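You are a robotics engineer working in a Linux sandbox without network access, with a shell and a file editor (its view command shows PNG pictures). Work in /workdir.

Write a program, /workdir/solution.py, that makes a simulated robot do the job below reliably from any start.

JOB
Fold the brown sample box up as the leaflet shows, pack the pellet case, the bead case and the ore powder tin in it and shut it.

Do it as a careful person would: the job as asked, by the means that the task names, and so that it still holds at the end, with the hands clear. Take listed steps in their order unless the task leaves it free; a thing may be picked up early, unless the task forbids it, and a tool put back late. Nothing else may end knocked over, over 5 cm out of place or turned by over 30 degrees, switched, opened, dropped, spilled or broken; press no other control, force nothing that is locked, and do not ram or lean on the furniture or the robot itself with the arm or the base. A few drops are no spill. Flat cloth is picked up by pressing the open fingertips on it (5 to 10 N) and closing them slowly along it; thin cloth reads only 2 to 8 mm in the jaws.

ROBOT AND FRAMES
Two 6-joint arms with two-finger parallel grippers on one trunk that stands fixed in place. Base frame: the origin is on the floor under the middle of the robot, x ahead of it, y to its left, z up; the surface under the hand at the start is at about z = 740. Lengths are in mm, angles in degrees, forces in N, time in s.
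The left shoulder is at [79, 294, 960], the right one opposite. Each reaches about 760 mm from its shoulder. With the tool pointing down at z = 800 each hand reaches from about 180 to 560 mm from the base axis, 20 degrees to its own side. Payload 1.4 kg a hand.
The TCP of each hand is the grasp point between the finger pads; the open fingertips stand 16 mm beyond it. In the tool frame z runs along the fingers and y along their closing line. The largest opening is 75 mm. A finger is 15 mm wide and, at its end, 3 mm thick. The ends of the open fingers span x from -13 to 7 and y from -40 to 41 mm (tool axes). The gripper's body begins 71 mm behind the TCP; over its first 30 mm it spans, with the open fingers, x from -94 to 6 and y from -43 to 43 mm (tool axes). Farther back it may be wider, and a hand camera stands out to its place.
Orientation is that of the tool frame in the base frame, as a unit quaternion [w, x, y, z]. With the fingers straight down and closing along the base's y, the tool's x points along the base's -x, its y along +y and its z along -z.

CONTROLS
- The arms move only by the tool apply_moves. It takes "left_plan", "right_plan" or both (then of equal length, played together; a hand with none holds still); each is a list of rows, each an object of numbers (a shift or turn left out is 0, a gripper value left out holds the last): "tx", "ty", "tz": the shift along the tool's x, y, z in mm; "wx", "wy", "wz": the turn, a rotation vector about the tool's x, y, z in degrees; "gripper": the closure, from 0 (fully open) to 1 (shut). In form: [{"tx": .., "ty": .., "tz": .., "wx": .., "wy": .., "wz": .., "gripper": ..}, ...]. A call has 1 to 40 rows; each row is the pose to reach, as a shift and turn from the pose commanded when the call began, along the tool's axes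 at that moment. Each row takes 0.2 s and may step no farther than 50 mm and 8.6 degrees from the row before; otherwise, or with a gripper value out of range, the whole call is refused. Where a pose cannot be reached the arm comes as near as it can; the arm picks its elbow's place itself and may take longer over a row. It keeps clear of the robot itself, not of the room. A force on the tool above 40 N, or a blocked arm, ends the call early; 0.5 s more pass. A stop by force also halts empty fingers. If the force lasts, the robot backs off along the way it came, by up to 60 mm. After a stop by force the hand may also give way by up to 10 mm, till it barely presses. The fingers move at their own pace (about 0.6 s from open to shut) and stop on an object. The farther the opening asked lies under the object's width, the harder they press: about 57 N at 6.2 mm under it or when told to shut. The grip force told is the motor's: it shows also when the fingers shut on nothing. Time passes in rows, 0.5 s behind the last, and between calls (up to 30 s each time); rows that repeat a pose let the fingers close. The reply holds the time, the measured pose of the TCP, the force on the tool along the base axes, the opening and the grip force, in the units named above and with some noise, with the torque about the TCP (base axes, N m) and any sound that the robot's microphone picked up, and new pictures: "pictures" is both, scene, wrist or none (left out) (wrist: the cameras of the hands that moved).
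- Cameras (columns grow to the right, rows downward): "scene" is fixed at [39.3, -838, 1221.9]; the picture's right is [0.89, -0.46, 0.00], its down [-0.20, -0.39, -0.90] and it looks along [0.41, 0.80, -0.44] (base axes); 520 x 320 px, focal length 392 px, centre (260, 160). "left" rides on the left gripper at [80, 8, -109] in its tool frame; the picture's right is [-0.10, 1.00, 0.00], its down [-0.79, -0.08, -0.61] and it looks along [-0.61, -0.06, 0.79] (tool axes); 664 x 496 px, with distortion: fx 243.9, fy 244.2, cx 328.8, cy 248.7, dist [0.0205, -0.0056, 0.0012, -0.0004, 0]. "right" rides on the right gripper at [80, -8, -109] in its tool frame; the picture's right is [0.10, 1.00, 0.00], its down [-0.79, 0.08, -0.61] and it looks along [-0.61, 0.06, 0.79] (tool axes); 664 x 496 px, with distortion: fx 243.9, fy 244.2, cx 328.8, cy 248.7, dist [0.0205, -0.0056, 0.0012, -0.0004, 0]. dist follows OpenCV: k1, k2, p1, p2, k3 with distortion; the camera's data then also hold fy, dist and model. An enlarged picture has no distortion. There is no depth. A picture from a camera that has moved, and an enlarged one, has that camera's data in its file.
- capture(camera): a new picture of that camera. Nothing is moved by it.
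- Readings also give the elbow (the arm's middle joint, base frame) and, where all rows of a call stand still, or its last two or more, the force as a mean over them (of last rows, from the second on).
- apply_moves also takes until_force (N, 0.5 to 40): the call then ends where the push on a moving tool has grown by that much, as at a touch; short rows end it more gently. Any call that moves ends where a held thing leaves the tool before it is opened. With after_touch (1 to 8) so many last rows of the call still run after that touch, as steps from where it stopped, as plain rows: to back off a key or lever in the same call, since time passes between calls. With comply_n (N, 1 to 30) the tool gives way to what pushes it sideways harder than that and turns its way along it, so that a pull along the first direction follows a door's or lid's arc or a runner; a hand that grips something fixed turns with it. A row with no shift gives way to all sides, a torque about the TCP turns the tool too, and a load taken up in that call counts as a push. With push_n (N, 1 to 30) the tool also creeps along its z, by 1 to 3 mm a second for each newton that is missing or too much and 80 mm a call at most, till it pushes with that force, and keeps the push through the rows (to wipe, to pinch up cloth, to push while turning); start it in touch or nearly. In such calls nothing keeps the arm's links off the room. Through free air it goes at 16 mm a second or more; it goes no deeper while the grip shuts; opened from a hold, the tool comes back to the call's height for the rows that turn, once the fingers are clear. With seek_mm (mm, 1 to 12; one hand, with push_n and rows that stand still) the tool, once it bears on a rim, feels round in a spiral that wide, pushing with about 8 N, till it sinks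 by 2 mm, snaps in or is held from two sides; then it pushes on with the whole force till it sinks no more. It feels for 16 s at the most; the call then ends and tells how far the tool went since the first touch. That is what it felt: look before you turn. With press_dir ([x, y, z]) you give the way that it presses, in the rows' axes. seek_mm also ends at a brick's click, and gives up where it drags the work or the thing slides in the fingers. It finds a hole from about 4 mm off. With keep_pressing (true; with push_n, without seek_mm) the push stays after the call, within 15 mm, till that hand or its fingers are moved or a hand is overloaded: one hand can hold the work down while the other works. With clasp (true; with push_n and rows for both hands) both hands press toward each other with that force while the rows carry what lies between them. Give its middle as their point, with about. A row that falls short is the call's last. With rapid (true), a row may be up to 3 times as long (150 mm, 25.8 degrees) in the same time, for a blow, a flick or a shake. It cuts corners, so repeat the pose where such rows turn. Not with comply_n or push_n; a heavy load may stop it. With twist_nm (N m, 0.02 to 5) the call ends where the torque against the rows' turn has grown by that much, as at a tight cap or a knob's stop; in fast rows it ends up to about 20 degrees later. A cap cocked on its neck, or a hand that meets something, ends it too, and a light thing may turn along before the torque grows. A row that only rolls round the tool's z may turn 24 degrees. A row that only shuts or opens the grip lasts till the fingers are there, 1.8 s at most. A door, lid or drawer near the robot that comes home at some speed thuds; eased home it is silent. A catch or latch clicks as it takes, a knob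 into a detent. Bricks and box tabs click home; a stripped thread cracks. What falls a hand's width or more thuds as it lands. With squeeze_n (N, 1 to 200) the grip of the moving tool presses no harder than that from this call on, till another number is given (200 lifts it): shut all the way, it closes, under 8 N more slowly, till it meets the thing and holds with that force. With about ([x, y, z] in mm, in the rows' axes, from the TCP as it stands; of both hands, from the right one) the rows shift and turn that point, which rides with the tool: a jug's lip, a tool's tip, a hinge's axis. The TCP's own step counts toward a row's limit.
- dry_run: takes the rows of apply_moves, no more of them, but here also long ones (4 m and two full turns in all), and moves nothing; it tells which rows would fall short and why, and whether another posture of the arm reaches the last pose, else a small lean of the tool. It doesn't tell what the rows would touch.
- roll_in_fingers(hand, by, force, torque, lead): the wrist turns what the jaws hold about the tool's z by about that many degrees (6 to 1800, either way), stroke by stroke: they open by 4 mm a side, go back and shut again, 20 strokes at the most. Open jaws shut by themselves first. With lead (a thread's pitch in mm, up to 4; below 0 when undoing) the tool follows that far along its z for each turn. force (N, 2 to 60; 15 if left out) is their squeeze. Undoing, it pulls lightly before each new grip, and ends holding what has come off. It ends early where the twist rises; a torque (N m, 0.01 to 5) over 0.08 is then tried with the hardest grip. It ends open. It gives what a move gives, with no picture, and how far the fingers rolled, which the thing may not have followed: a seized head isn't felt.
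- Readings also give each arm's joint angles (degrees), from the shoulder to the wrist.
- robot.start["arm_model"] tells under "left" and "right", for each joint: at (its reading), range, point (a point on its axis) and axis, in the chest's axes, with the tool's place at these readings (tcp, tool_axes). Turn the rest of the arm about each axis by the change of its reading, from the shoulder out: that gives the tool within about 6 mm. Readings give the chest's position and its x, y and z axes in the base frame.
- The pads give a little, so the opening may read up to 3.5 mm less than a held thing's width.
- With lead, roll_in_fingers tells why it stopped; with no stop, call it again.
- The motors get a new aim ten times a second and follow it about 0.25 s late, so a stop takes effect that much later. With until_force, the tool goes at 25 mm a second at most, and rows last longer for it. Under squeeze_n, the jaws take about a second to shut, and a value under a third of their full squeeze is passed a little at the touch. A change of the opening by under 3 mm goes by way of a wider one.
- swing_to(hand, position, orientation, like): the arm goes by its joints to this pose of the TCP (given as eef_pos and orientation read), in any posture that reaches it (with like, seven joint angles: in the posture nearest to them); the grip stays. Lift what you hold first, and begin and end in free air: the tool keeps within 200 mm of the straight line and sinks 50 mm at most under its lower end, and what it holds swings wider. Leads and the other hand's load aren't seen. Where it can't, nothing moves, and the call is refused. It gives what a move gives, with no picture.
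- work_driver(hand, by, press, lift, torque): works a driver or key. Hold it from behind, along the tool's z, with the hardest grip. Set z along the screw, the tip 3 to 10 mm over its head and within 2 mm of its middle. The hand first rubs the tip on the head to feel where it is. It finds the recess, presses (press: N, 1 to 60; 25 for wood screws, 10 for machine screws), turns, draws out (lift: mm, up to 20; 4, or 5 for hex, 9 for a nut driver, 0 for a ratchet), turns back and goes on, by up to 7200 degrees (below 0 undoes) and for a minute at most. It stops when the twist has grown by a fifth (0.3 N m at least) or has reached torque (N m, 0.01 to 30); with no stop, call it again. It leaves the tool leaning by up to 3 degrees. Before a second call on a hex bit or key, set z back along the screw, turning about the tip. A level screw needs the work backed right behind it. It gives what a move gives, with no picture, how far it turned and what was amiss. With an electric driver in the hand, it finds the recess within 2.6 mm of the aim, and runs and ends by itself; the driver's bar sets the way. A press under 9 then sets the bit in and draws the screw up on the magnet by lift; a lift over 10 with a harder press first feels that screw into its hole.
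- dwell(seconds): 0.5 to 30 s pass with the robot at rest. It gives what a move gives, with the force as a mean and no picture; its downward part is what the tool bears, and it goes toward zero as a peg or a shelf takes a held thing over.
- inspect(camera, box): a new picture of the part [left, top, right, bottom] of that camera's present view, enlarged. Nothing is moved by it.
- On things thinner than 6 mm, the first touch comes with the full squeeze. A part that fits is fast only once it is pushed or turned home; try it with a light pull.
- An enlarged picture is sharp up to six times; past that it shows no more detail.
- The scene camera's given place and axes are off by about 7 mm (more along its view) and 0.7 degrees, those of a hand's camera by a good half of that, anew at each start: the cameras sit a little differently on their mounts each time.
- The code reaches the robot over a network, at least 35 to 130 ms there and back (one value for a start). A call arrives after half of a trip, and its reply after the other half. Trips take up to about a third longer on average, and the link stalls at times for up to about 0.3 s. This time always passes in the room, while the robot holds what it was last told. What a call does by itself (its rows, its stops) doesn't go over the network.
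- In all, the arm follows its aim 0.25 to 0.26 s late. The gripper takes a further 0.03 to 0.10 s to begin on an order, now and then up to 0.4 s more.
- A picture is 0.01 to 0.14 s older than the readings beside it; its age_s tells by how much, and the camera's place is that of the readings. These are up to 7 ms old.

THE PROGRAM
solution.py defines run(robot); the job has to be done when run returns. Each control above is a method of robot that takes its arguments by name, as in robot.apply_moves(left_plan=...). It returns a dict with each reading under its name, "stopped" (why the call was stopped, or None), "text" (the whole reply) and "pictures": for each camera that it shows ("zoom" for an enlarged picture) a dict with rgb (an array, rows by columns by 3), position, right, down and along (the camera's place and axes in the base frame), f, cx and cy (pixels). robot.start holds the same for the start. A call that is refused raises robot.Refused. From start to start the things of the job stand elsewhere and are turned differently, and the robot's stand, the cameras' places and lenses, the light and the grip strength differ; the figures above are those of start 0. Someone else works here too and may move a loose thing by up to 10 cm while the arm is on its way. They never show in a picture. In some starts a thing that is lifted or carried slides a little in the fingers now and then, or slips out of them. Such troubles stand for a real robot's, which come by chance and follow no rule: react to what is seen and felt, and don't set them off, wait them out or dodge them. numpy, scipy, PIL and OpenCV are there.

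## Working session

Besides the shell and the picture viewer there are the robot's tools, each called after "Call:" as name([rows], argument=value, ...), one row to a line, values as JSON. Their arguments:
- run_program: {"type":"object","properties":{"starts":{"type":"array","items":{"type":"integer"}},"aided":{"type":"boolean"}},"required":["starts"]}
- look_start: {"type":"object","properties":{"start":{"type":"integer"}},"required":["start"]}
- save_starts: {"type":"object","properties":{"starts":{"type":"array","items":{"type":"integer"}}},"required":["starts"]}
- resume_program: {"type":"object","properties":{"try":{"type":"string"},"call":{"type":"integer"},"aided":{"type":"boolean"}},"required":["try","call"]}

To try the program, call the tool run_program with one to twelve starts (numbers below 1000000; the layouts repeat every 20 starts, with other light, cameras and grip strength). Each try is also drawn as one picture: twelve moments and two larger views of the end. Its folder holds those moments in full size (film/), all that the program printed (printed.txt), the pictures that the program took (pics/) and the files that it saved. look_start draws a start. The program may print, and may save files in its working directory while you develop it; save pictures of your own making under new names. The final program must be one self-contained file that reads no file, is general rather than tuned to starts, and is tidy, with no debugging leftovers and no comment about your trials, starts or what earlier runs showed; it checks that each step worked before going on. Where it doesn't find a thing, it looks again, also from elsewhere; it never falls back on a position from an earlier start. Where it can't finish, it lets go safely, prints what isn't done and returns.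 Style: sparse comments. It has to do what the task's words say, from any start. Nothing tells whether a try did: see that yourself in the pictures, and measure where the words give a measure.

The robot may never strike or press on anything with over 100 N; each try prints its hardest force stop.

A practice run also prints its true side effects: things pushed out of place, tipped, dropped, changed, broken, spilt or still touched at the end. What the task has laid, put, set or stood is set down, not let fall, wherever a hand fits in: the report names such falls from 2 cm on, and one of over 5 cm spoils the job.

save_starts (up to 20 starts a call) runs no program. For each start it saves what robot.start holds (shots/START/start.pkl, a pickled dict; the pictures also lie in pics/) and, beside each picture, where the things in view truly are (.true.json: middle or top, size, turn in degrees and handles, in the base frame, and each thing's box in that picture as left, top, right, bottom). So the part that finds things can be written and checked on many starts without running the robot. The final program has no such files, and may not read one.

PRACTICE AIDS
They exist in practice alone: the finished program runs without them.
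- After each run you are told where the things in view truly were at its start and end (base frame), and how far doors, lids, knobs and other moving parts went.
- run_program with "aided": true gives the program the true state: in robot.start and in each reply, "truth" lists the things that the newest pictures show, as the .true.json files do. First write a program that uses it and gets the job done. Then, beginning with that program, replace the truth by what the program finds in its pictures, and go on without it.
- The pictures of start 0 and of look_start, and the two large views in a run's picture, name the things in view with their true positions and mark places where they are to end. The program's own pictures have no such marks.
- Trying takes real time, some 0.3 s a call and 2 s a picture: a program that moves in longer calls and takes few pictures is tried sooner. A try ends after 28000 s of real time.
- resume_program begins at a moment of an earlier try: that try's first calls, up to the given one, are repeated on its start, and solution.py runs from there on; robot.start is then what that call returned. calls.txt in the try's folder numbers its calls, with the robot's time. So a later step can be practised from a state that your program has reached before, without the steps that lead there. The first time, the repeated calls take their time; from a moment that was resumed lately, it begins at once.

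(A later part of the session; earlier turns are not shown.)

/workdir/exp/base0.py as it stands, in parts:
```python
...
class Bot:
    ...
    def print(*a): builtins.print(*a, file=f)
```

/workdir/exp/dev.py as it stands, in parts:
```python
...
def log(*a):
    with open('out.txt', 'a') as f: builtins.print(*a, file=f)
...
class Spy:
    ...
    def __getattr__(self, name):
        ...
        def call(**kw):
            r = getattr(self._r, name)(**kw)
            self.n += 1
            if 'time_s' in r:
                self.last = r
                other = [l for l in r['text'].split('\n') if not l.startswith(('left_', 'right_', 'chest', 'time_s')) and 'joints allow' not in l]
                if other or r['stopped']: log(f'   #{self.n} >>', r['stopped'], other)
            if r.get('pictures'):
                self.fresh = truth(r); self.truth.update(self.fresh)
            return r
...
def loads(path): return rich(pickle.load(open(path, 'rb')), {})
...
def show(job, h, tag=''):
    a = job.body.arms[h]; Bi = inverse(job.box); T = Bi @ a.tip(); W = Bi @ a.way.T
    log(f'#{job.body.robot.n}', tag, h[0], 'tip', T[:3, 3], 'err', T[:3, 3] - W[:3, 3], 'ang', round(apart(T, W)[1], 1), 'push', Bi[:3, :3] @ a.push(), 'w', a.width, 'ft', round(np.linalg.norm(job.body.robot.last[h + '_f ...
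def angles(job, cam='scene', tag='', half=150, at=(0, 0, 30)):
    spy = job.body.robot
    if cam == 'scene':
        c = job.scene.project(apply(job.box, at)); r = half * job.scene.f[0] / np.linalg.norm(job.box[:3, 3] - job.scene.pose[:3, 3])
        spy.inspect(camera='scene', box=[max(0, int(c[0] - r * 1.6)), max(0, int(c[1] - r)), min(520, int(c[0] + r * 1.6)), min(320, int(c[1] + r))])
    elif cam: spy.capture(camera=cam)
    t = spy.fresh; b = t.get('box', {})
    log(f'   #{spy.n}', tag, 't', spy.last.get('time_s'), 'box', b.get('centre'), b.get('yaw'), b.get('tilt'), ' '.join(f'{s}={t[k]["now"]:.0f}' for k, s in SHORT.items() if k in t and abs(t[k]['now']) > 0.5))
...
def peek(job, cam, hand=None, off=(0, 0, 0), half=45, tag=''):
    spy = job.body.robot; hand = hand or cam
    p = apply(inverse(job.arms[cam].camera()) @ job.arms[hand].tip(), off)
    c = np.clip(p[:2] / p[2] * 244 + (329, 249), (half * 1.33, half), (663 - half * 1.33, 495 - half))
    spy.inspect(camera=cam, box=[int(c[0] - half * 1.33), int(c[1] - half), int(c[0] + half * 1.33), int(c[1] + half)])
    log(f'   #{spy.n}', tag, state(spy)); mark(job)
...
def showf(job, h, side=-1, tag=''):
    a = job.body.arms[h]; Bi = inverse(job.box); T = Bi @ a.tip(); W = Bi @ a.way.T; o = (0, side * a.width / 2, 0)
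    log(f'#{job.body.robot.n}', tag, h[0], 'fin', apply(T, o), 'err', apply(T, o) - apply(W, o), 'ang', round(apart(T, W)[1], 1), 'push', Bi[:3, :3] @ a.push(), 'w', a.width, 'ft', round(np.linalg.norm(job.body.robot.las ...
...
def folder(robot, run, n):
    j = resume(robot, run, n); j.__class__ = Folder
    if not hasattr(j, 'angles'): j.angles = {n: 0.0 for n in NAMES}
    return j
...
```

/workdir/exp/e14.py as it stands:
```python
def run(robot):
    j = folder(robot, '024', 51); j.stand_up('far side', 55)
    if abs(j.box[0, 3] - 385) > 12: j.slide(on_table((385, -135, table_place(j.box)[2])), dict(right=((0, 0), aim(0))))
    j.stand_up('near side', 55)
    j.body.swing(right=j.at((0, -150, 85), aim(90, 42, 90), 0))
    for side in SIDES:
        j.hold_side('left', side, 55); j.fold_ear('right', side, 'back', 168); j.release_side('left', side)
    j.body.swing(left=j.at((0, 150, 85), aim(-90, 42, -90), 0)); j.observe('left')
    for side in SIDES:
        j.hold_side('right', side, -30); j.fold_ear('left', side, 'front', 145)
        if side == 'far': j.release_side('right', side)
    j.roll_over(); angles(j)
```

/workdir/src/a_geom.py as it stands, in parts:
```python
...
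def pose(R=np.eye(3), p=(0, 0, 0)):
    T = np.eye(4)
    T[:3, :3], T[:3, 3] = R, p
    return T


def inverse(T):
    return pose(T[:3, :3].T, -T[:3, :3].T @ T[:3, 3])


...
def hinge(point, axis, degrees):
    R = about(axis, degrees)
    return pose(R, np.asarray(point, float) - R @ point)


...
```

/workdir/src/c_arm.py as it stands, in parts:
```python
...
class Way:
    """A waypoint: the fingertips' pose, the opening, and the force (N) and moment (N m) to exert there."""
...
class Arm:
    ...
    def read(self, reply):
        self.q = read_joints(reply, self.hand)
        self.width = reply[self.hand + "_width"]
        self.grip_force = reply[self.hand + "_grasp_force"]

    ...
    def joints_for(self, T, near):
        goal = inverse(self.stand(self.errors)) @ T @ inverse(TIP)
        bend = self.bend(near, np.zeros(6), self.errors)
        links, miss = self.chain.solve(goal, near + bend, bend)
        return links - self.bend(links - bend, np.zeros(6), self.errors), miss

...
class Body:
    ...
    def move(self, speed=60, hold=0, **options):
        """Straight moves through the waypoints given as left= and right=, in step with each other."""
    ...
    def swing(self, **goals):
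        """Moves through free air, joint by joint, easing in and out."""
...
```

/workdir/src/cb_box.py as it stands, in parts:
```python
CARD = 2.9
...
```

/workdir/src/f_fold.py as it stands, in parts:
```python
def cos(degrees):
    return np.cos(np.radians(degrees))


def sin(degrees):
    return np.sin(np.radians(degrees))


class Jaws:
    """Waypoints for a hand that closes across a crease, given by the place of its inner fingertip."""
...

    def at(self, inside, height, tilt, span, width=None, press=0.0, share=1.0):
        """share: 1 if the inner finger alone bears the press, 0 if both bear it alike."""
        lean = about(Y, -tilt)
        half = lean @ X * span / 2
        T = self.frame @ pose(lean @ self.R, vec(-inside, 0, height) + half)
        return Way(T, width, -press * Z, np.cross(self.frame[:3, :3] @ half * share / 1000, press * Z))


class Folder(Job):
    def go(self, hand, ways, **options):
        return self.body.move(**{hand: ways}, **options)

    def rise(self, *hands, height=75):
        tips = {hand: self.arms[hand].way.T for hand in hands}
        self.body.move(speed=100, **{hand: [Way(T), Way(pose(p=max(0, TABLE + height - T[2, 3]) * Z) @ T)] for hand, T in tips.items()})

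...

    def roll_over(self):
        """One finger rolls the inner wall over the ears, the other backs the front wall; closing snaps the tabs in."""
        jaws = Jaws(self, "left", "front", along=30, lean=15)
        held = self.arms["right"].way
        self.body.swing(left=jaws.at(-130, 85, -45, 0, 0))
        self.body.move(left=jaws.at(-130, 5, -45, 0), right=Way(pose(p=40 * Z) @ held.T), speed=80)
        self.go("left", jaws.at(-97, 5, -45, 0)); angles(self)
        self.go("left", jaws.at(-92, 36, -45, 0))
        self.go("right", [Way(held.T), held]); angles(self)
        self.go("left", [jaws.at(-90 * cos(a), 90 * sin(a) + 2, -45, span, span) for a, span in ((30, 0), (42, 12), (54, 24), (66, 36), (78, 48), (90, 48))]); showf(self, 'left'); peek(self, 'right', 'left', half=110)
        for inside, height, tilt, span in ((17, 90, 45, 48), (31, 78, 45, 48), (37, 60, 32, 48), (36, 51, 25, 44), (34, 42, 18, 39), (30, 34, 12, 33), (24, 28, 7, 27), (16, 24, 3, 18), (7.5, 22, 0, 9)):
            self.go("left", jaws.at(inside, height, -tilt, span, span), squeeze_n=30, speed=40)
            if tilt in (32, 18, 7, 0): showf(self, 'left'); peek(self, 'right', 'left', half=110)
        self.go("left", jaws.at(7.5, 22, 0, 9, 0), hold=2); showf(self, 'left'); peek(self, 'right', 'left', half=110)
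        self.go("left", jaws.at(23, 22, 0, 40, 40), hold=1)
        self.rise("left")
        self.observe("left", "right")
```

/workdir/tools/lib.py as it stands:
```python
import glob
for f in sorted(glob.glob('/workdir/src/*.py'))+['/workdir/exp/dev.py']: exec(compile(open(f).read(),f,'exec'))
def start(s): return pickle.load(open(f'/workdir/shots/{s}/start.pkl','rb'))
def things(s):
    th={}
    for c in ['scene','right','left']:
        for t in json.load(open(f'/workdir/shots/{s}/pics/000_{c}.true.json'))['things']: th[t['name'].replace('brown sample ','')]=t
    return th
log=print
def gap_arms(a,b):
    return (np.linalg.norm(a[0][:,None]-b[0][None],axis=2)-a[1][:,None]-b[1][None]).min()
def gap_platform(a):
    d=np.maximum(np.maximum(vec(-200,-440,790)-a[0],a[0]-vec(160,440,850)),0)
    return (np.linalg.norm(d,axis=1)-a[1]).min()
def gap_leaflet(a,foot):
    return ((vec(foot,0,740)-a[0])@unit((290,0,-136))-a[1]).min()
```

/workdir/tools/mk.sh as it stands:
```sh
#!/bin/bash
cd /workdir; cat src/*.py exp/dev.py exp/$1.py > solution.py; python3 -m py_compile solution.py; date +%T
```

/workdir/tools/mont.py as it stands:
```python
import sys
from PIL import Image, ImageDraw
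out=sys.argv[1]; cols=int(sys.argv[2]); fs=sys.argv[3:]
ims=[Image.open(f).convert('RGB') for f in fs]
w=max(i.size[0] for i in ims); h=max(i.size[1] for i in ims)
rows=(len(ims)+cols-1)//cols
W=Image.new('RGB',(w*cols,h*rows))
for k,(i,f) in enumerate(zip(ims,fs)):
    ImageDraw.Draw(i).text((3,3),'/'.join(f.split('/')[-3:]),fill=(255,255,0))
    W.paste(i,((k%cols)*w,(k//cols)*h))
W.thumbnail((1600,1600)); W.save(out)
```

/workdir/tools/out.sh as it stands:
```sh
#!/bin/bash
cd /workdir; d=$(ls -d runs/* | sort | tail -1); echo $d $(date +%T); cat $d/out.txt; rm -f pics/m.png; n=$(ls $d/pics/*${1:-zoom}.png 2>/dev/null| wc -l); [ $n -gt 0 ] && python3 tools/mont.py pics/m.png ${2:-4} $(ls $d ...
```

View /workdir/runs/031_start0/film.png

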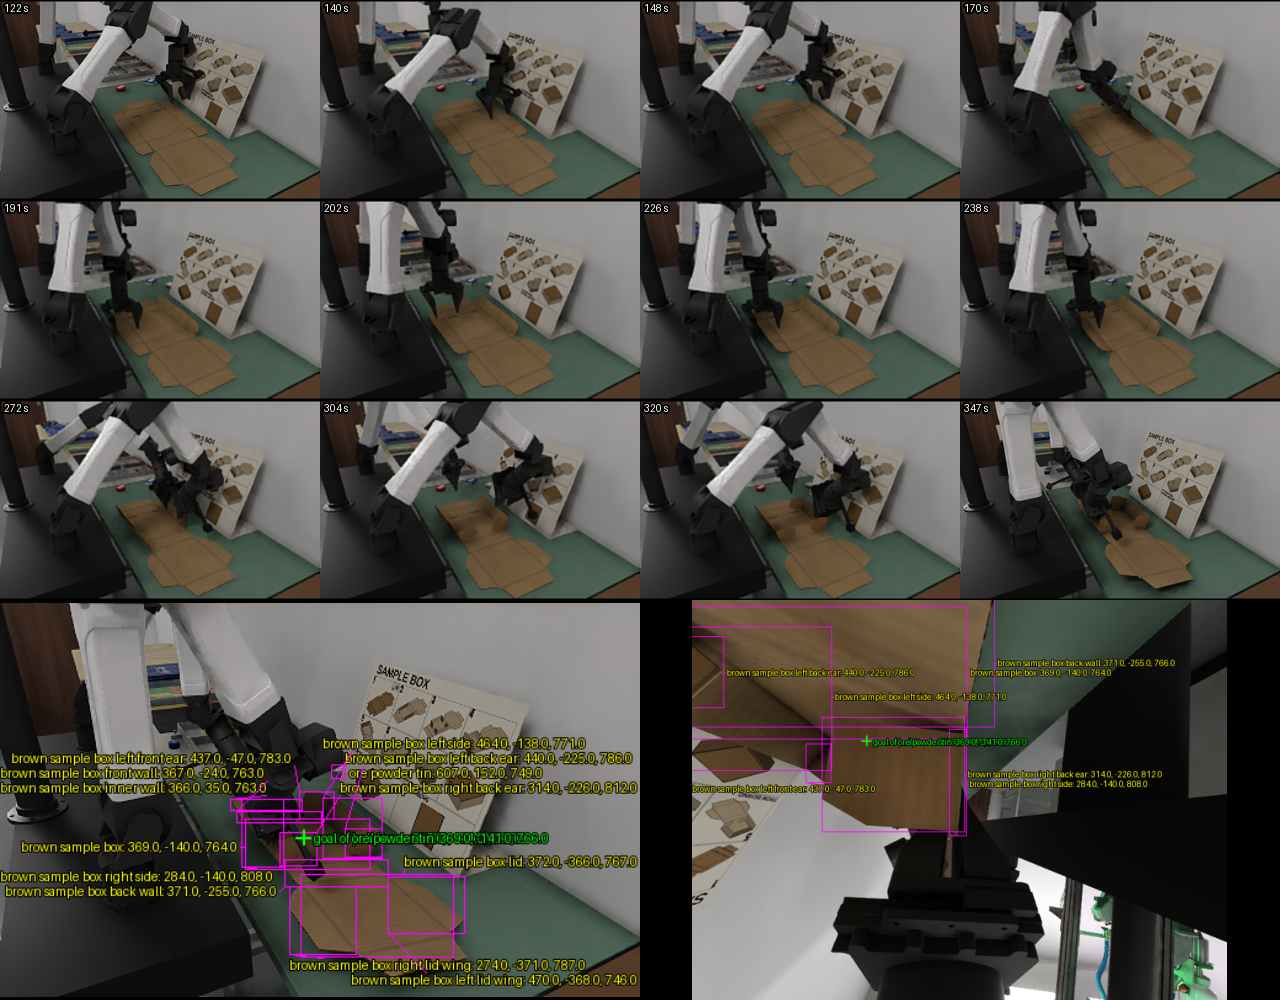

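```bash
cd /workdir && tail -5 runs/031_start0/out.txt | cut -c1-600; tail -4 runs/031_start0/calls.txt | cut -c1-400; ls start0/pics; ls pics | head -50
```

```text
   #169 >> None ['stops so far: 2, the hardest at 40 N']
   #170 OBS t 338.7 box [365.0, -135.0, 741.0] -179.0 0 Rs=85.5 Ls=72.9 Rfe=74.9 Lfe=78.7 Rbe=88.2 Lbe=88
   #171 >> None ['stops so far: 2, the hardest at 40 N']
   #172 >> None ['stops so far: 2, the hardest at 40 N']
   #173 >> stopped in row 3 (left hand): the force on the tool passed its limit at 40 N (the readings are from after the stop); the commanded pose is now the measured one ['stops so far: 3, the hardest at 40 N', 'stopped in row 3 (left hand): the force on the tool passed its limit at 40 N (the readings are from after the stop); the commanded pose is now the measured one']
170 338.8 s capture
171 344.6 s apply_moves
172 346.2 s apply_moves
173 347.4 s apply_moves
000_left.json
000_left.png
000_right.json
000_right.png
000_scene.json
000_scene.png
all_scene.png
m.png
m2.png
```

```bash
cd /workdir && python3 - <<'E'
import re
s=open('exp/dev.py').read()
s=s.replace("('left_', 'right_', 'chest', 'time_s')) and","('left_', 'right_', 'chest', 'time_s', 'stops so far', 'stopped in')) and")
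s=s.replace("log(f'   #{self.n} >>', r['stopped'], other)","log(f'   #{self.n} >>', (r['stopped'] or '')[:90], other)")
open('exp/dev.py','w').write(s)
s=open('src/f_fold.py').read()
s=s.replace("""left=jaws.at(-130, 5, -45, 0), right=Way(pose(p=40 * Z) @ held.T), speed=80)
        self.go("left", jaws.at(-97, 5, -45, 0)); angles(self)""","""left=jaws.at(-130, 11, -45, 0), right=Way(pose(p=45 * Z) @ held.T), speed=80); show(self, 'left')
        self.go("left", jaws.at(-97, 11, -45, 0)); angles(self); show(self, 'left')""")
s=s.replace("jaws.at(-92, 36, -45, 0)","jaws.at(-90, 38, -45, 0)")
open('src/f_fold.py','w').write(s)
open('exp/e15.py','w').write('''def run(robot):
    j = folder(robot, '031', 170)
    j.roll_over(); angles(j)
''')
E
python3 tools/pre.py e15; tools/mk.sh e15
```

```text
checked; leads over limit: {}
02:22:13
```

Call:
resume_program(try="031_start0", call=170, aided=true)

```text
start 0: the program ran to its end; ended at 369 s after 29 calls; force stops 2, the hardest at 40 N; side effects: sample box inner is still touched; sample box right side is still touched; picture: runs/032_start0/film.png
truly, at the start (base frame, mm): brown sample box middle [387.0, -86.0, 741.0], turned -175.0 degrees; pellet case middle [370.0, 231.0, 749.0], turned 29.0 degrees; brown sample box inside top [387.0, -88.0, 743.0], turned -175.0 degrees; bead case middle [542.0, 243.0, 749.0], turned -145.0 degrees; ore powder tin middle [607.0, 152.0, 749.0], turned -128.0 degrees; brown sample box inner wall middle [371.0, 88.0, 741.0], turned to -0.0 degrees (shut 90.0, open 0.0); brown sample box right side middle [277.0, -96.0, 741.0], turned to -0.0 degrees (shut 90.0, open 0.0); brown sample box right front ear middle [266.0, 18.0, 741.0], turned to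 -0.0 degrees (shut 90.0, open 0.0); brown sample box wall top middle [374.0, 59.0, 741.0], turned to -0.0 degrees (shut 90.0, open 0.0); brown sample box front wall middle [376.0, 29.0, 741.0], turned to -0.0 degrees (shut 90.0, open 0.0); brown sample box right back ear middle [288.0, -211.0, 741.0], turned to 0.0 degrees (shut 90.0, open 0.0); brown sample box left front ear middle [486.0, 39.0, 741.0], turned to -0.0 degrees (shut 90.0, open 0.0); brown sample box back wall middle [398.0, -201.0, 741.0], turned to -0.0 degrees (shut 90.0, open 0.0); brown sample box left side middle [497.0, -76.0, 741.0], turned to -0.0 degrees (shut 90.0, open 0.0); brown sample box right lid wing middle [308.0, -324.0, 741.0], turned to 0.0 degrees (shut 90.0, open 0.0); brown sample box left back ear middle [508.0, -190.0, 741.0], turned to 0.0 degrees (shut 90.0, open 0.0)
truly, at the end (base frame, mm): brown sample box middle [369.0, -138.0, 741.0], turned -180.0 degrees; pellet case middle [370.0, 231.0, 749.0], turned 29.0 degrees; brown sample box inside top [369.0, -140.0, 743.0], turned -180.0 degrees; bead case middle [542.0, 243.0, 749.0], turned -145.0 degrees; ore powder tin middle [607.0, 152.0, 749.0], turned -128.0 degrees; brown sample box right side middle [283.0, -139.0, 768.0], turned to 84.6 degrees (shut 90.0, open 0.0); brown sample box inner wall middle [369.0, -74.0, 813.0], turned to 4.1 degrees (shut 90.0, open 0.0); brown sample box wall top middle [368.0, -50.0, 797.0], turned to 54.5 degrees (shut 90.0, open 0.0); brown sample box right back ear middle [313.0, -225.0, 771.0], turned to 88.2 degrees (shut 90.0, open 0.0); brown sample box right front ear middle [311.0, -53.0, 771.0], turned to 90.7 degrees (shut 90.0, open 0.0); brown sample box front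 wall middle [368.0, -48.0, 768.0], turned to 87.8 degrees (shut 90.0, open 0.0); brown sample box left front ear middle [430.0, -56.0, 774.0], turned to 98.7 degrees (shut 90.0, open 0.0); brown sample box back wall middle [370.0, -254.0, 742.0], turned to 0.2 degrees (shut 90.0, open 0.0); brown sample box left back ear middle [431.0, -224.0, 774.0], turned to 87.9 degrees (shut 90.0, open 0.0); brown sample box left side middle [459.0, -137.0, 768.0], turned to 77.4 degrees (shut 90.0, open 0.0); brown sample box right lid wing middle [271.0, -369.0, 742.0], turned to 0.2 degrees (shut 90.0, open 0.0)
truly, parts that move: brown sample box inner wall turns from 90 (shut) to 0 (open) degrees: -0 at the start, -0 to 12.7 on the way, 4.1 at the end; brown sample box right side turns from 90 (shut) to 0 (open) degrees: -0 at the start, -0 to 132.7 on the way, 84.6 at the end; brown sample box right front ear turns from 90 (shut) to 0 (open) degrees: -0 at the start, -0 to 146.6 on the way, 90.7 at the end; brown sample box wall top turns from 90 (shut) to 0 (open) degrees: -0 at the start, -0 to 75.6 on the way, 54.5 at the end; brown sample box front wall turns from 90 (shut) to 0 (open) degrees: -0 at the start, -0 to 93.6 on the way, 87.8 at the end; brown sample box right back ear turns from 90 (shut) to 0 (open) degrees: 0 at the start, 0 to 169.5 on the way, 88.2 at the end; brown sample box left front ear turns from 90 (shut) to 0 (open) degrees: -0 at the start, -1.7 to 154.8 on the way, 98.7 at the end; brown sample box back wall turns from 90 (shut) to 0 (open) degrees: -0 at the start, -0.5 to 0.5 on the way, 0.2 at the end
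```

```bash
cd /workdir && tools/out.sh
```

```text
runs/032_start0 02:28:52
#172  l tip [-32.4 217.    8.1] err [-2.4 -2.3 -2.9] ang 0.8 push [0.  1.6 1.3] w 0.0 ft 2
   #174  t 347.4 box [367.0, -140.0, 767.0] -179.0 13 Rs=72 Ls=73 Rfe=75 Lfe=79 Rbe=88 Lbe=88 fw=1
#174  l tip [-30.2 185.5   8. ] err [-0.2 -0.8 -3. ] ang 0.6 push [ 1.  -1.5 -1.7] w 0.0 ft 2
   #177  t 350.8 box [369.0, -137.0, 741.0] -179.0 0 Rs=84 Ls=73 Rfe=75 Lfe=79 Rbe=88 Lbe=88 fw=16 top=8 iw=7
#178  l fin [-30.6  93.7  85.5] err [-0.6  4.5 -6.7] ang 1.0 push [ 0.2 -2.3 -2.3] w 48.5 ft 4
   #179  t 353.9 box [369.0, -138.0, 741.0] -179.0 0 Rs=84.5 Ls=70.9 Rfe=88.7 Lfe=87.4 Rbe=88.2 Lbe=87.9 fw=84.2 top=6.2 iw=5.2
#182  l fin [-30.   54.4  66.6] err [-0.   2.3  6.5] ang 0.9 push [ 1.5 -4.7 -8.4] w 48.5 ft 9
   #183  t 357.7 box [369.0, -138.0, 741.0] -179.0 0 Rs=84.4 Ls=78 Rfe=128.5 Lfe=116.2 Rbe=88.2 Lbe=87.9 fw=92.8 top=60 iw=12.1
#185  l fin [-29.   51.1  62.2] err [ 1.  -4.2 20.2] ang 2.1 push [  2.3  -3.8 -11.3] w 39.1 ft 12
   #186  t 359.8 box [369.0, -138.0, 741.0] -179.0 0 Rs=84.3 Ls=81.5 Rfe=138.2 Lfe=121.2 Rbe=88.2 Lbe=87.9 fw=93.6 top=66.2 iw=12.3
#188  l fin [-27.9  56.5  61.1] err [ 2.1 -8.8 33.1] ang 2.9 push [  2.7  -2.6 -13.4] w 27.1 ft 15
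   #189  t 361.8 box [369.0, -138.0, 741.0] -179.0 0 Rs=84.2 Ls=82.5 Rfe=134.8 Lfe=122 Rbe=88.2 Lbe=87.9 fw=93.3 top=68.8 iw=11.7
#191  l fin [-25.4  62.6  59.8] err [  4.6 -18.6  37.8] ang 4.9 push [  2.4  -0.6 -12.8] w 10.1 ft 14
   #192  t 364.1 box [369.0, -138.0, 741.0] -179.0 0 Rs=84.3 Ls=83.4 Rfe=122.7 Lfe=122 Rbe=88.2 Lbe=87.9 fw=92.6 top=74 iw=7.3
#193  l fin [-24.8  64.7  59.5] err [  5.2 -21.6  37.5] ang 5.1 push [  2.5  -0.5 -13.1] w 0.0 ft 14
   #194  t 365.6 box [369.0, -138.0, 741.0] -179.0 0 Rs=84.6 Ls=84.2 Rfe=118.4 Lfe=121.4 Rbe=88.2 Lbe=87.9 fw=92.1 top=75.6 iw=7.2
   #198 OBS t 368.5 box [369.0, -138.0, 741.0] -180.0 0 Rs=84.6 Ls=77.4 Rfe=90.7 Lfe=98.7 Rbe=88.2 Lbe=87.9 fw=87.8 top=54.6 iw=4.1
   #199  t 368.5 box [369.0, -138.0, 741.0] -180.0 0 Rs=85 Ls=77 Rfe=91 Lfe=99 Rbe=88 Lbe=88 fw=88 top=54 iw=4
```

View /workdir/pics/m.png

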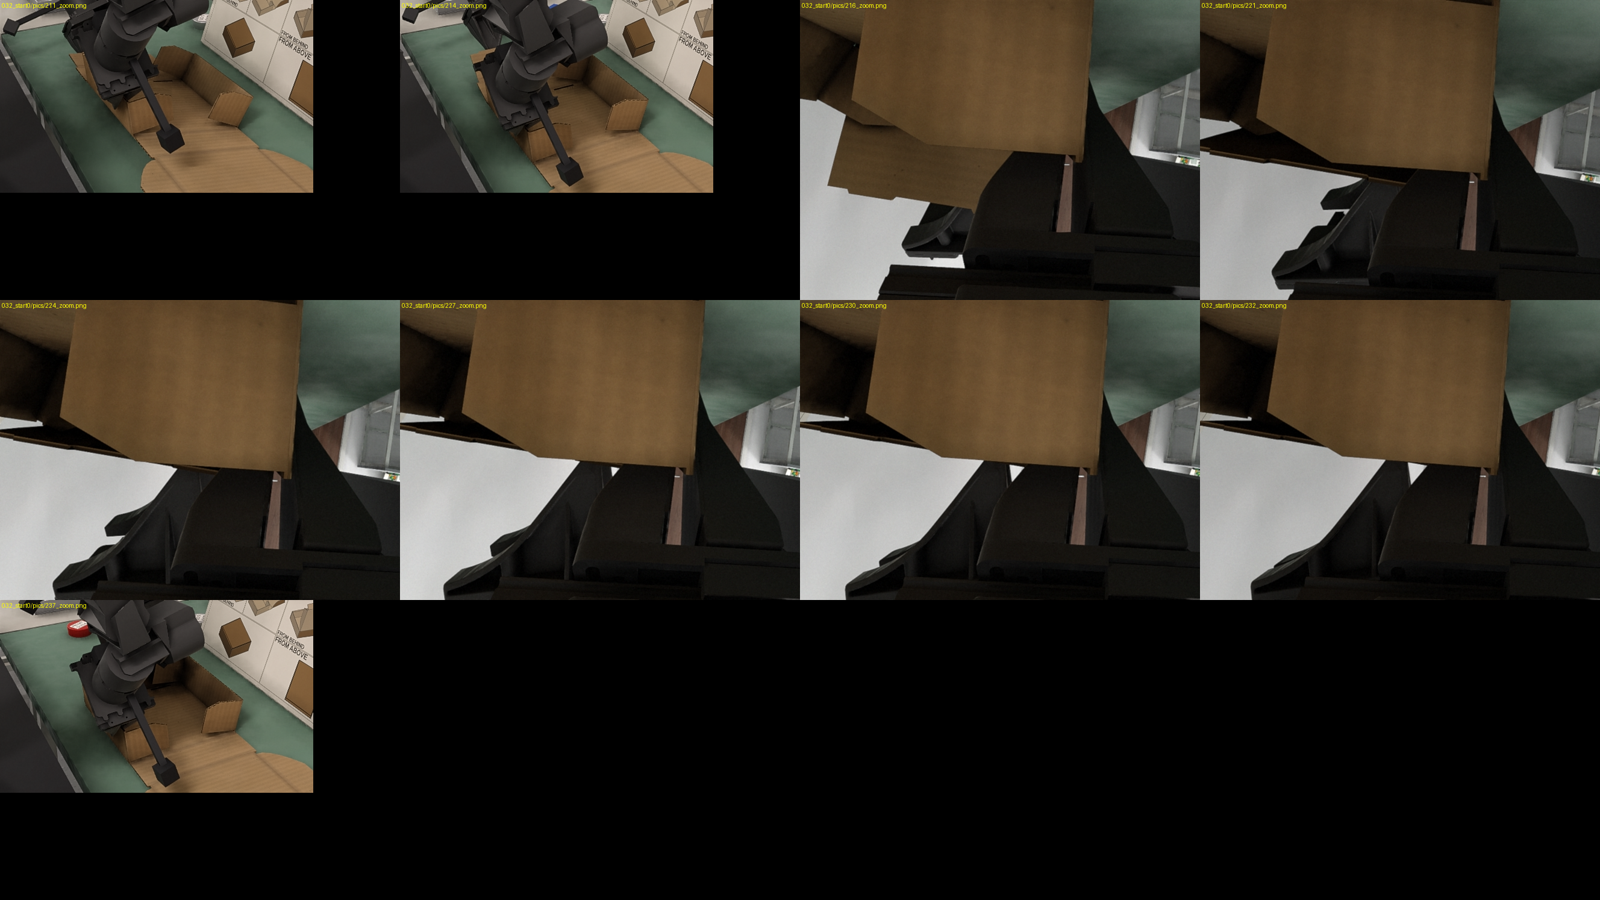

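```bash
cd /workdir
python3 - <<'E'
s=open('src/f_fold.py').read()
s=s.replace("press=0.0, share=1.0):","press=0.0, share=1.0, pull=0.0):")
s=s.replace("""        return Way(T, width, -press * Z, np.cross(self.frame[:3, :3] @ half * share / 1000, press * Z))""",
"""        force = self.frame[:3, :3] @ (pull, 0, -press)
        return Way(T, width, force, np.cross(force, self.frame[:3, :3] @ half * share / 1000))""")
a=s.index('        self.go("right", [Way(held.T), held]); angles(self)')
s=s[:a]+'''        upright = self.box @ hinge((-84.4, 0, CARD / 2), Y, 6) @ inverse(self.box) @ held.T
        self.go("right", [Way(held.T), Way(upright, force=held.force)])
        self.go("left", [jaws.at(-96 * cos(a), 96 * sin(a) + 2, -45, span, span) for a, span in ((30, 0), (42, 12), (54, 24), (66, 36), (78, 52), (90, 52))]); showf(self, 'left'); peek(self, 'right', 'left', half=110)
        for inside, height, tilt, span, press, pull in ((16, 97, 45, 52, 1.5, -2), (31, 84, 42, 52, 3, -1), (38, 70, 32, 52, 4, 0), (40, 57, 24, 52, 5, 1), (39, 47, 20, 48, 6, 1.5), (37, 37, 16, 43, 6, 1.5), (26, 24, 8, 29, 4, 0), (7.5, 18, 0, 9, 2, 0)):
            self.go("left", jaws.at(inside, height, -tilt, span, span, press, pull=pull), squeeze_n=30, speed=40)
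            showf(self, 'left'); peek(self, 'left', half=130)
        self.go("left", jaws.at(7.5, 18, 0, 9, 0), hold=2); showf(self, 'left'); peek(self, 'left', half=130)
        self.go("left", jaws.at(23, 18, 0, 40, 40), hold=1)
        self.rise("left", height=100)
        self.observe("left", "right")
'''
open('src/f_fold.py','w').write(s)
E
python3 tools/pre.py e15; tools/mk.sh e15
```

```text
line [3, 167, 31] arms/platform/leaflet [100.7  19.5 183.6]
line [3, 167, 31] arms/platform/leaflet [101.9  19.5 182. ]
checked; leads over limit: {}
02:30:36
```

Call:
resume_program(try="031_start0", call=170, aided=true)

```text
start 0: the program ran to its end; ended at 369 s after 31 calls; force stops 0; side effects: sample box right side is still touched; picture: runs/033_start0/film.png
truly, at the start (base frame, mm): brown sample box middle [387.0, -86.0, 741.0], turned -175.0 degrees; pellet case middle [370.0, 231.0, 749.0], turned 29.0 degrees; brown sample box inside top [387.0, -88.0, 743.0], turned -175.0 degrees; bead case middle [542.0, 243.0, 749.0], turned -145.0 degrees; ore powder tin middle [607.0, 152.0, 749.0], turned -128.0 degrees; brown sample box inner wall middle [371.0, 88.0, 741.0], turned to -0.0 degrees (shut 90.0, open 0.0); brown sample box right side middle [277.0, -96.0, 741.0], turned to -0.0 degrees (shut 90.0, open 0.0); brown sample box right front ear middle [266.0, 18.0, 741.0], turned to -0.0 degrees (shut 90.0, open 0.0); brown sample box wall top middle [374.0, 59.0, 741.0], turned to -0.0 degrees (shut 90.0, open 0.0); brown sample box front wall middle [376.0, 29.0, 741.0], turned to -0.0 degrees (shut 90.0, open 0.0); brown sample box right back ear middle [288.0, -211.0, 741.0], turned to 0.0 degrees (shut 90.0,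 open 0.0); brown sample box left front ear middle [486.0, 39.0, 741.0], turned to -0.0 degrees (shut 90.0, open 0.0); brown sample box back wall middle [398.0, -201.0, 741.0], turned to -0.0 degrees (shut 90.0, open 0.0); brown sample box left side middle [497.0, -76.0, 741.0], turned to -0.0 degrees (shut 90.0, open 0.0); brown sample box right lid wing middle [308.0, -324.0, 741.0], turned to 0.0 degrees (shut 90.0, open 0.0); brown sample box left back ear middle [508.0, -190.0, 741.0], turned to 0.0 degrees (shut 90.0, open 0.0)
truly, at the end (base frame, mm): brown sample box middle [368.0, -137.0, 741.0], turned -179.0 degrees; pellet case middle [370.0, 231.0, 749.0], turned 29.0 degrees; brown sample box inside top [368.0, -139.0, 743.0], turned -179.0 degrees; bead case middle [542.0, 243.0, 749.0], turned -145.0 degrees; ore powder tin middle [607.0, 152.0, 749.0], turned -128.0 degrees; brown sample box right side middle [285.0, -138.0, 768.0], turned to 90.6 degrees (shut 90.0, open 0.0); brown sample box right back ear middle [315.0, -225.0, 768.0], turned to 88.2 degrees (shut 90.0, open 0.0); brown sample box right front ear middle [311.0, -45.0, 768.0], turned to 74.9 degrees (shut 90.0, open 0.0); brown sample box inner wall middle [366.0, 4.0, 777.0], turned to 1.4 degrees (shut 90.0, open 0.0); brown sample box back wall middle [370.0, -253.0, 742.0], turned to 0.1 degrees (shut 90.0, open 0.0); brown sample box front wall middle [367.0, -21.0, 743.0], turned to 2.2 degrees (shut 90.0, open 0.0); brown sample box wall top middle [366.0, 5.0, 747.0], turned to 88.8 degrees (shut 90.0, open 0.0); brown sample box left front ear middle [432.0, -45.0, 776.0], turned to 78.8 degrees (shut 90.0, open 0.0); brown sample box left back ear middle [434.0, -223.0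, 776.0], turned to 87.9 degrees (shut 90.0, open 0.0); brown sample box left side middle [461.0, -136.0, 767.0], turned to 71.9 degrees (shut 90.0, open 0.0); brown sample box right lid wing middle [272.0, -368.0, 742.0], turned to 0.2 degrees (shut 90.0, open 0.0)
truly, parts that move: brown sample box inner wall turns from 90 (shut) to 0 (open) degrees: -0 at the start, -0 to 11.1 on the way, 1.4 at the end; brown sample box right side turns from 90 (shut) to 0 (open) degrees: -0 at the start, -0 to 90.6 on the way, 90.6 at the end; brown sample box right front ear turns from 90 (shut) to 0 (open) degrees: -0 at the start, -0 to 92.5 on the way, 74.9 at the end; brown sample box wall top turns from 90 (shut) to 0 (open) degrees: -0 at the start, -0 to 152 on the way, 88.8 at the end; brown sample box front wall turns from 90 (shut) to 0 (open) degrees: -0 at the start, -2 to 10.9 on the way, 2.2 at the end; brown sample box right back ear turns from 90 (shut) to 0 (open) degrees: 0 at the start, 0 to 88.2 on the way, 88.2 at the end; brown sample box left front ear turns from 90 (shut) to 0 (open) degrees: -0 at the start, -0 to 92 on the way, 78.8 at the end; brown sample box back wall turns from 90 (shut) to 0 (open) degrees: -0 at the start, -0.6 to 0.5 on the way, 0.1 at the end
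```

```bash
cd /workdir && tools/out.sh
```

```text
runs/033_start0 02:33:02
#172  l tip [-34.7 217.9   6.7] err [-4.7 -1.4 -4.3] ang 1.1 push [0.3 1.4 1.4] w 0.0 ft 1
   #174  t 347.4 box [367.0, -140.0, 767.0] -179.0 13 Rs=72 Ls=73 Rfe=75 Lfe=79 Rbe=88 Lbe=88 fw=1 lid=-1
#174  l tip [-29.4 185.5   8.5] err [ 0.6 -0.8 -2.5] ang 0.6 push [ 1.  -2.  -2.3] w 0.0 ft 1
#177  l fin [-31.6  99.7  83.9] err [ -1.6  10.5 -14.2] ang 2.8 push [ 0.2 -3.8 -2.2] w 52.3 ft 5
   #178  t 353.8 box [368.0, -137.0, 741.0] -179.0 0 Rs=90.1 Ls=72.8 Rfe=75 Lfe=78.7 Rbe=88.2 Lbe=87.9 fw=8.5 top=76.9 iw=10.3
#179  l fin [-32.2  83.5  80.8] err [ -2.2  10.3 -16.3] ang 3.4 push [-0.2 -3.7 -1.4] w 52.3 ft 6
   #180  t 355.1 box [368.0, -137.0, 741.0] -179.0 0 Rs=90.1 Ls=72.8 Rfe=75.1 Lfe=78.7 Rbe=88.2 Lbe=87.9 fw=8.6 top=101.4 iw=10
#181  l fin [-32.6  72.   65.9] err [ -2.6  13.8 -18.2] ang 3.8 push [-0.5 -2.9 -3.2] w 52.3 ft 4
   #182  t 356.3 box [368.0, -137.0, 741.0] -179.0 0 Rs=90.2 Ls=72.8 Rfe=80.9 Lfe=81.8 Rbe=88.2 Lbe=87.9 fw=3.5 top=125.9 iw=9.9
#183  l fin [-33.6  65.9  52.9] err [ -3.6  14.7 -17.1] ang 3.7 push [-0.3 -1.1 -4.1] w 52.3 ft 5
   #184  t 357.6 box [368.0, -137.0, 741.0] -179.0 0 Rs=90.3 Ls=72.8 Rfe=82.7 Lfe=83.4 Rbe=88.2 Lbe=87.9 top=132.3 iw=9.7
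#185  l fin [-33.6  67.1  41.3] err [ -3.6  17.9 -15.8] ang 4.0 push [-0.5  0.1 -4.6] w 52.3 ft 5
   #186  t 358.6 box [368.0, -137.0, 741.0] -179.0 0 Rs=90.4 Ls=72.8 Rfe=84.4 Lfe=85 Rbe=88.2 Lbe=87.9 top=137 iw=7.4
#187  l fin [-35.8  72.8  29.7] err [ -5.8  22.5 -17.3] ang 4.9 push [-0.4  0.4 -5.5] w 48.0 ft 6
   #188  t 359.8 box [368.0, -137.0, 741.0] -179.0 0 Rs=90.4 Ls=72.6 Rfe=88.7 Lfe=88.8 Rbe=88.2 Lbe=87.9 top=145 iw=6.6
#189  l fin [-36.4  75.5  22.8] err [ -6.4  23.3 -14.3] ang 5.3 push [-0.2 -0.1 -6. ] w 43.2 ft 6
   #190  t 361.1 box [368.0, -137.0, 741.0] -179.0 0 Rs=90.4 Ls=72.4 Rfe=92.5 Lfe=92 Rbe=88.2 Lbe=87.9 top=149.8 iw=6.5
#191  l fin [-36.   78.3  21.4] err [-6.  15.3 -2.7] ang 3.5 push [ 0.4 -1.4 -6. ] w 29.8 ft 7
   #192  t 362.2 box [368.0, -137.0, 742.0] -179.0 0 Rs=90.5 Ls=72.3 Rfe=92 Lfe=91.7 Rbe=88.2 Lbe=87.9 top=151.9 iw=4.1
#193  l fin [-35.9  82.   22.2] err [-5.9  5.3  4.2] ang 2.3 push [ 1.  -0.9 -5.8] w 19.2 ft 8
   #194  t 363.3 box [368.0, -137.0, 742.0] -179.0 0 Rs=90.5 Ls=72.2 Rfe=90.3 Lfe=90.5 Rbe=88.2 Lbe=87.9 fw=-1.8 top=151.8 iw=4.1
#195  l fin [-34.9  82.4  22.4] err [-4.9  5.3  4.4] ang 2.2 push [ 1.  -1.  -3.9] w 18.5 ft 6
   #196  t 365.0 box [368.0, -137.0, 742.0] -179.0 0 Rs=90.4 Ls=72.2 Rfe=90.2 Lfe=90.4 Rbe=88.2 Lbe=87.9 fw=-2 top=152 iw=4.1 bw=0.5
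   #200 OBS t 368.5 box [368.0, -137.0, 741.0] -179.0 0 Rs=90.6 Ls=71.9 Rfe=74.9 Lfe=78.8 Rbe=88.2 Lbe=87.9 fw=2.2 top=88.8 iw=1.4
   #201  t 368.5 box [368.0, -137.0, 741.0] -179.0 0 Rs=91 Ls=72 Rfe=75 Lfe=79 Rbe=88 Lbe=88 fw=2 top=89 iw=1
```

```bash
cd /workdir && ls runs/033_start0/film runs/032_start0/film; cat runs/033_start0/calls.txt | tail -32 | head -10;  cat runs/032_start0/calls.txt | tail -30 | head -10
```

```text
runs/032_start0/film:
00_122s.png
01_140s.png
02_148s.png
03_170s.png
04_191s.png
05_214s.png
06_226s.png
07_255s.png
08_288s.png
09_320s.png
10_339s.png
11_369s.png

runs/033_start0/film:
00_339s.png
01_339s.png
02_339s.png
03_358s.png
04_358s.png
05_358s.png
06_358s.png
07_358s.png
08_358s.png
09_369s.png
10_369s.png
11_369s.png
170 338.8 s capture
171 344.6 s apply_moves
172 346.2 s apply_moves
173 347.4 s apply_moves
174 347.4 s inspect
175 348.6 s apply_moves
176 350.8 s apply_moves
177 353.8 s apply_moves
178 353.9 s inspect
179 355.1 s apply_moves
170 338.8 s capture
171 344.6 s apply_moves
172 346.2 s apply_moves
173 347.4 s apply_moves
174 347.4 s inspect
175 348.6 s apply_moves
176 350.8 s apply_moves
177 350.9 s inspect
178 353.9 s apply_moves
179 353.9 s inspect
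```

View /workdir/pics/m.png

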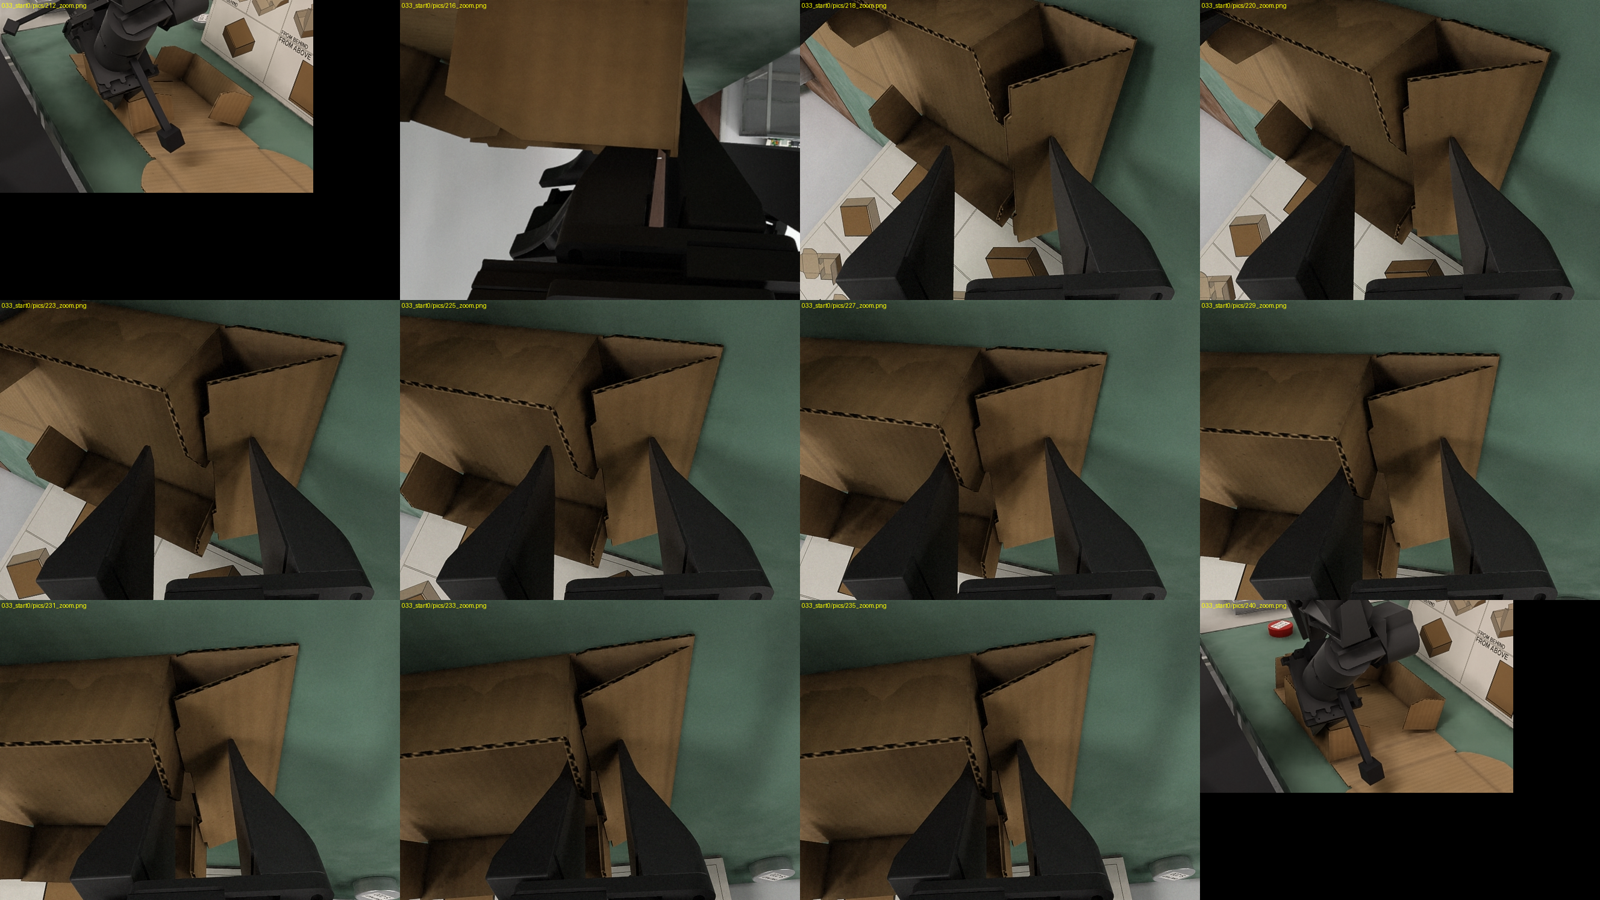

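```bash
cd /workdir && python3 - <<'E'
s=open('src/f_fold.py').read()
a=s.index('    def roll_over(self):')
s=s[:a]+'''    def raise_front(self):
        """The right hand tips the box so that the left can grip the inner wall, crease it and pull the front wall up by it."""
        jaws = Jaws(self, "left", "front", along=20, lean=15)
        held = self.arms["right"].way

        def gripping(front, inner, press=0.0, pull=0.0):
            way = jaws.at(-59.3 * cos(front) - 34 * cos(inner), CARD / 2 + 59.3 * sin(front) + 34 * sin(inner), inner - 90, 0, 0, press, pull=pull)
            return way
        self.body.swing(left=jaws.at(-140, 70, -45, -50, 50))
        self.body.move(left=jaws.at(-140, 13, -45, -50), right=Way(pose(p=30 * Z) @ held.T), speed=80); show(self, 'left')
        self.body.move(left=jaws.at(-95, 13, -45, -50), right=Way(pose(p=45 * Z) @ held.T)); showf(self, 'left', 1); peek(self, 'left', half=130)
        self.body.move(left=jaws.at(-86, 33, -45, -50, press=-1, pull=-1), right=Way(pose(p=25 * Z) @ held.T))
        upright = self.box @ hinge((-84.4, 0, CARD / 2), Y, 5) @ inverse(self.box) @ held.T
        self.go("right", [Way(held.T), Way(upright, force=held.force)]); showf(self, 'left', 1); peek(self, 'left', half=130)
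        self.go("left", [jaws.at(-86, 33, -45, -span, span, press=-1, pull=-1) for span in (40, 30, 20, 10, 0)], hold=2, squeeze_n=200); show(self, 'left'); peek(self, 'left', half=130)
        for part in ((50, 65, 80, 95), (110, 125, 135)):
            self.go("left", [gripping(0, inner, 6) for inner in part]); show(self, 'left'); peek(self, 'left', half=130)
        for part in ((0, 15, 30, 45), (60, 75, 88)):
            self.go("left", [gripping(front, 110, -2 * cos(front), -2 * sin(front)) for front in part]); show(self, 'left'); peek(self, 'left', half=130)
        self.go("left", [gripping(front, 110) for front in (66, 44)])
        self.go("left", Way(self.arms["left"].way.T, 40), hold=1)
        self.rise("left", height=115)
        self.observe("left")

    def roll_over(self):
        """One finger rolls the inner wall over the ears, the other backs the front wall; closing snaps the tabs in."""
        jaws = Jaws(self, "left", "front", along=20, lean=15)
        self.go("left", [jaws.at(-75, 115, -45, 52, 52), jaws.at(-95, 24, -45, -52)], speed=100)
        self.go("left", [jaws.at(-35, 28, -45, -52), jaws.at(-4, 40, -45, -52, pull=-3)]); showf(self, 'left'); peek(self, 'left', half=130)
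        for inside, height, tilt, span, press, pull in ((38, 66, 32, 52, 2, -2), (40, 57, 24, 52, 3, -1), (39, 47, 20, 48, 4, 0), (37, 37, 16, 43, 4, 0), (26, 24, 8, 29, 3, -1), (7.5, 18, 0, 9, 2, -2)):
            self.go("left", jaws.at(inside, height, -tilt, span, span, press, pull=pull), squeeze_n=30, speed=40)
            showf(self, 'left'); peek(self, 'left', half=130)
        self.go("left", jaws.at(7.5, 18, 0, 9, 0), hold=2); showf(self, 'left'); peek(self, 'left', half=130)
        self.go("left", jaws.at(23, 18, 0, 40, 40), hold=1)
        self.rise("left", height=100)
        self.observe("left")
'''
open('src/f_fold.py','w').write(s)
open('exp/e15.py','w').write('''def run(robot):
    j = folder(robot, '031', 170)
    j.raise_front(); j.roll_over()
''')
E
python3 tools/pre.py e15; tools/mk.sh e15
```

```text
02:34:32Traceback (most recent call last):
  File "/workdir/tools/pre.py", line 47, in <module>
    run(None); print('checked; leads over limit:',worst)
    ~~~^^^^^^
  File "e15", line 3, in run
    exec(open('/workdir/tools/lib.py').read())
        ^^^^^^^^^^^^^^^
  File "/workdir/src/f_fold.py", line 171, in raise_front
    self.go("left", [gripping(0, inner, 6) for inner in part]); show(self, 'left'); peek(self, 'left', half=130)
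    ~~~~~~~^^^^^^^^^^^^^^^^^^^^^^^^^^^^^^^^^^^^^^^^^^^^^^^^^^^
  File "/workdir/src/f_fold.py", line 31, in go
    return self.body.move(**{hand: ways}, **options)
           ~~~~~~~~~~~~~~^^^^^^^^^^^^^^^^^^^^^^^^^^^
  File "/workdir/src/c_arm.py", line 201, in move
    raise OutOfReach(f"the {hand} hand cannot reach {way.T[:3, 3].round()} {q}")
OutOfReach: the left hand cannot reach [347. -13. 765.] [ 58.3  73.9  39.6  86.5 127.2  53.5]
```

```bash
cd /workdir && cat > /tmp/t.py <<'E'
exec(open('/workdir/tools/lib.py').read())
j=loads('/workdir/runs/031_start0/state_170.pkl'); a=j.arms['left']; print(a.chain.limits.T)
for along in (20,0,-20):
  for lean in (15,25,35):
    J=Jaws(j,'left','front',along=along,lean=lean); q=a.wanted; o=[]
    for front,inner in ((0,45),(0,90),(0,110),(0,120),(0,135),(45,110),(88,110),(88,130)):
        w=J.at(-59.3*cos(front)-34*cos(inner),1.5+59.3*sin(front)+34*sin(inner),inner-90,0)
        q,m=a.joints_for(w.T,q); o.append((round(m),round(q[3]),round(q[5])))
    print(along,lean,o)
E
python3 /tmp/t.py
```

```text
[[-148.  -88.    2.  -88.    2. -118.]
 [ 173.  118.  175.   88.  178.  118.]]
20 15 [(0, -26, 42), (0, 35, 44), (0, 64, 50), (0, 83, 54), (13, 87, 54), (0, 76, 51), (3, 86, 53), (60, 84, 54)]
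20 25 [(0, -43, 48), (0, 24, 46), (0, 53, 50), (0, 70, 54), (7, 87, 55), (0, 64, 52), (0, 78, 54), (15, 87, 52)]
20 35 [(0, -58, 53), (0, 13, 47), (0, 42, 50), (0, 58, 53), (1, 87, 58), (0, 53, 51), (0, 65, 54), (8, 87, 53)]
0 15 [(0, -22, 40), (0, 37, 42), (0, 66, 48), (0, 87, 51), (14, 87, 51), (0, 78, 49), (4, 86, 51), (57, 78, 54)]
0 25 [(0, -39, 46), (0, 25, 43), (0, 54, 48), (0, 71, 51), (7, 87, 52), (0, 65, 49), (0, 80, 52), (16, 87, 49)]
0 35 [(0, -55, 51), (0, 13, 44), (0, 42, 47), (0, 58, 50), (1, 87, 55), (0, 52, 49), (0, 65, 52), (9, 87, 50)]
-20 15 [(0, -19, 39), (0, 38, 40), (0, 68, 46), (2, 87, 49), (15, 87, 48), (0, 81, 47), (6, 86, 48), (51, 78, 52)]
-20 25 [(0, -36, 45), (0, 26, 41), (0, 55, 45), (0, 73, 49), (8, 87, 49), (0, 66, 47), (0, 83, 50), (41, 78, 50)]
-20 35 [(0, -52, 50), (0, 13, 42), (0, 41, 44), (0, 58, 47), (1, 87, 51), (0, 52, 46), (0, 66, 49), (12, 87, 51)]
```

```bash
cd /workdir && python3 - <<'E'
s=open('src/f_fold.py').read()
s=s.replace('along=20, lean=15)\n        held','along=20, lean=30)\n        held').replace('(110, 125, 135)','(110, 120, 130)')
open('src/f_fold.py','w').write(s)
E
python3 tools/pre.py e15; tools/mk.sh e15
```

```text
line [3, 164] arms/platform/leaflet [228.1  10.6 186.1]
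line [3, 165] arms/platform/leaflet [188.5  14.7 183. ]
line [3, 166] arms/platform/leaflet [170.   20.5 188.2]
line [3, 169, 31] arms/platform/leaflet [178.   14.5 192.6]
line [3, 171, 31] arms/platform/leaflet [107.2  -0.6 193.5]
line [3, 171, 31] arms/platform/leaflet [-29.6   7.5 187.7]
line [3, 173, 31] arms/platform/leaflet [ -2.6  16.4 192.4]
checked; leads over limit: {}
02:34:46
```

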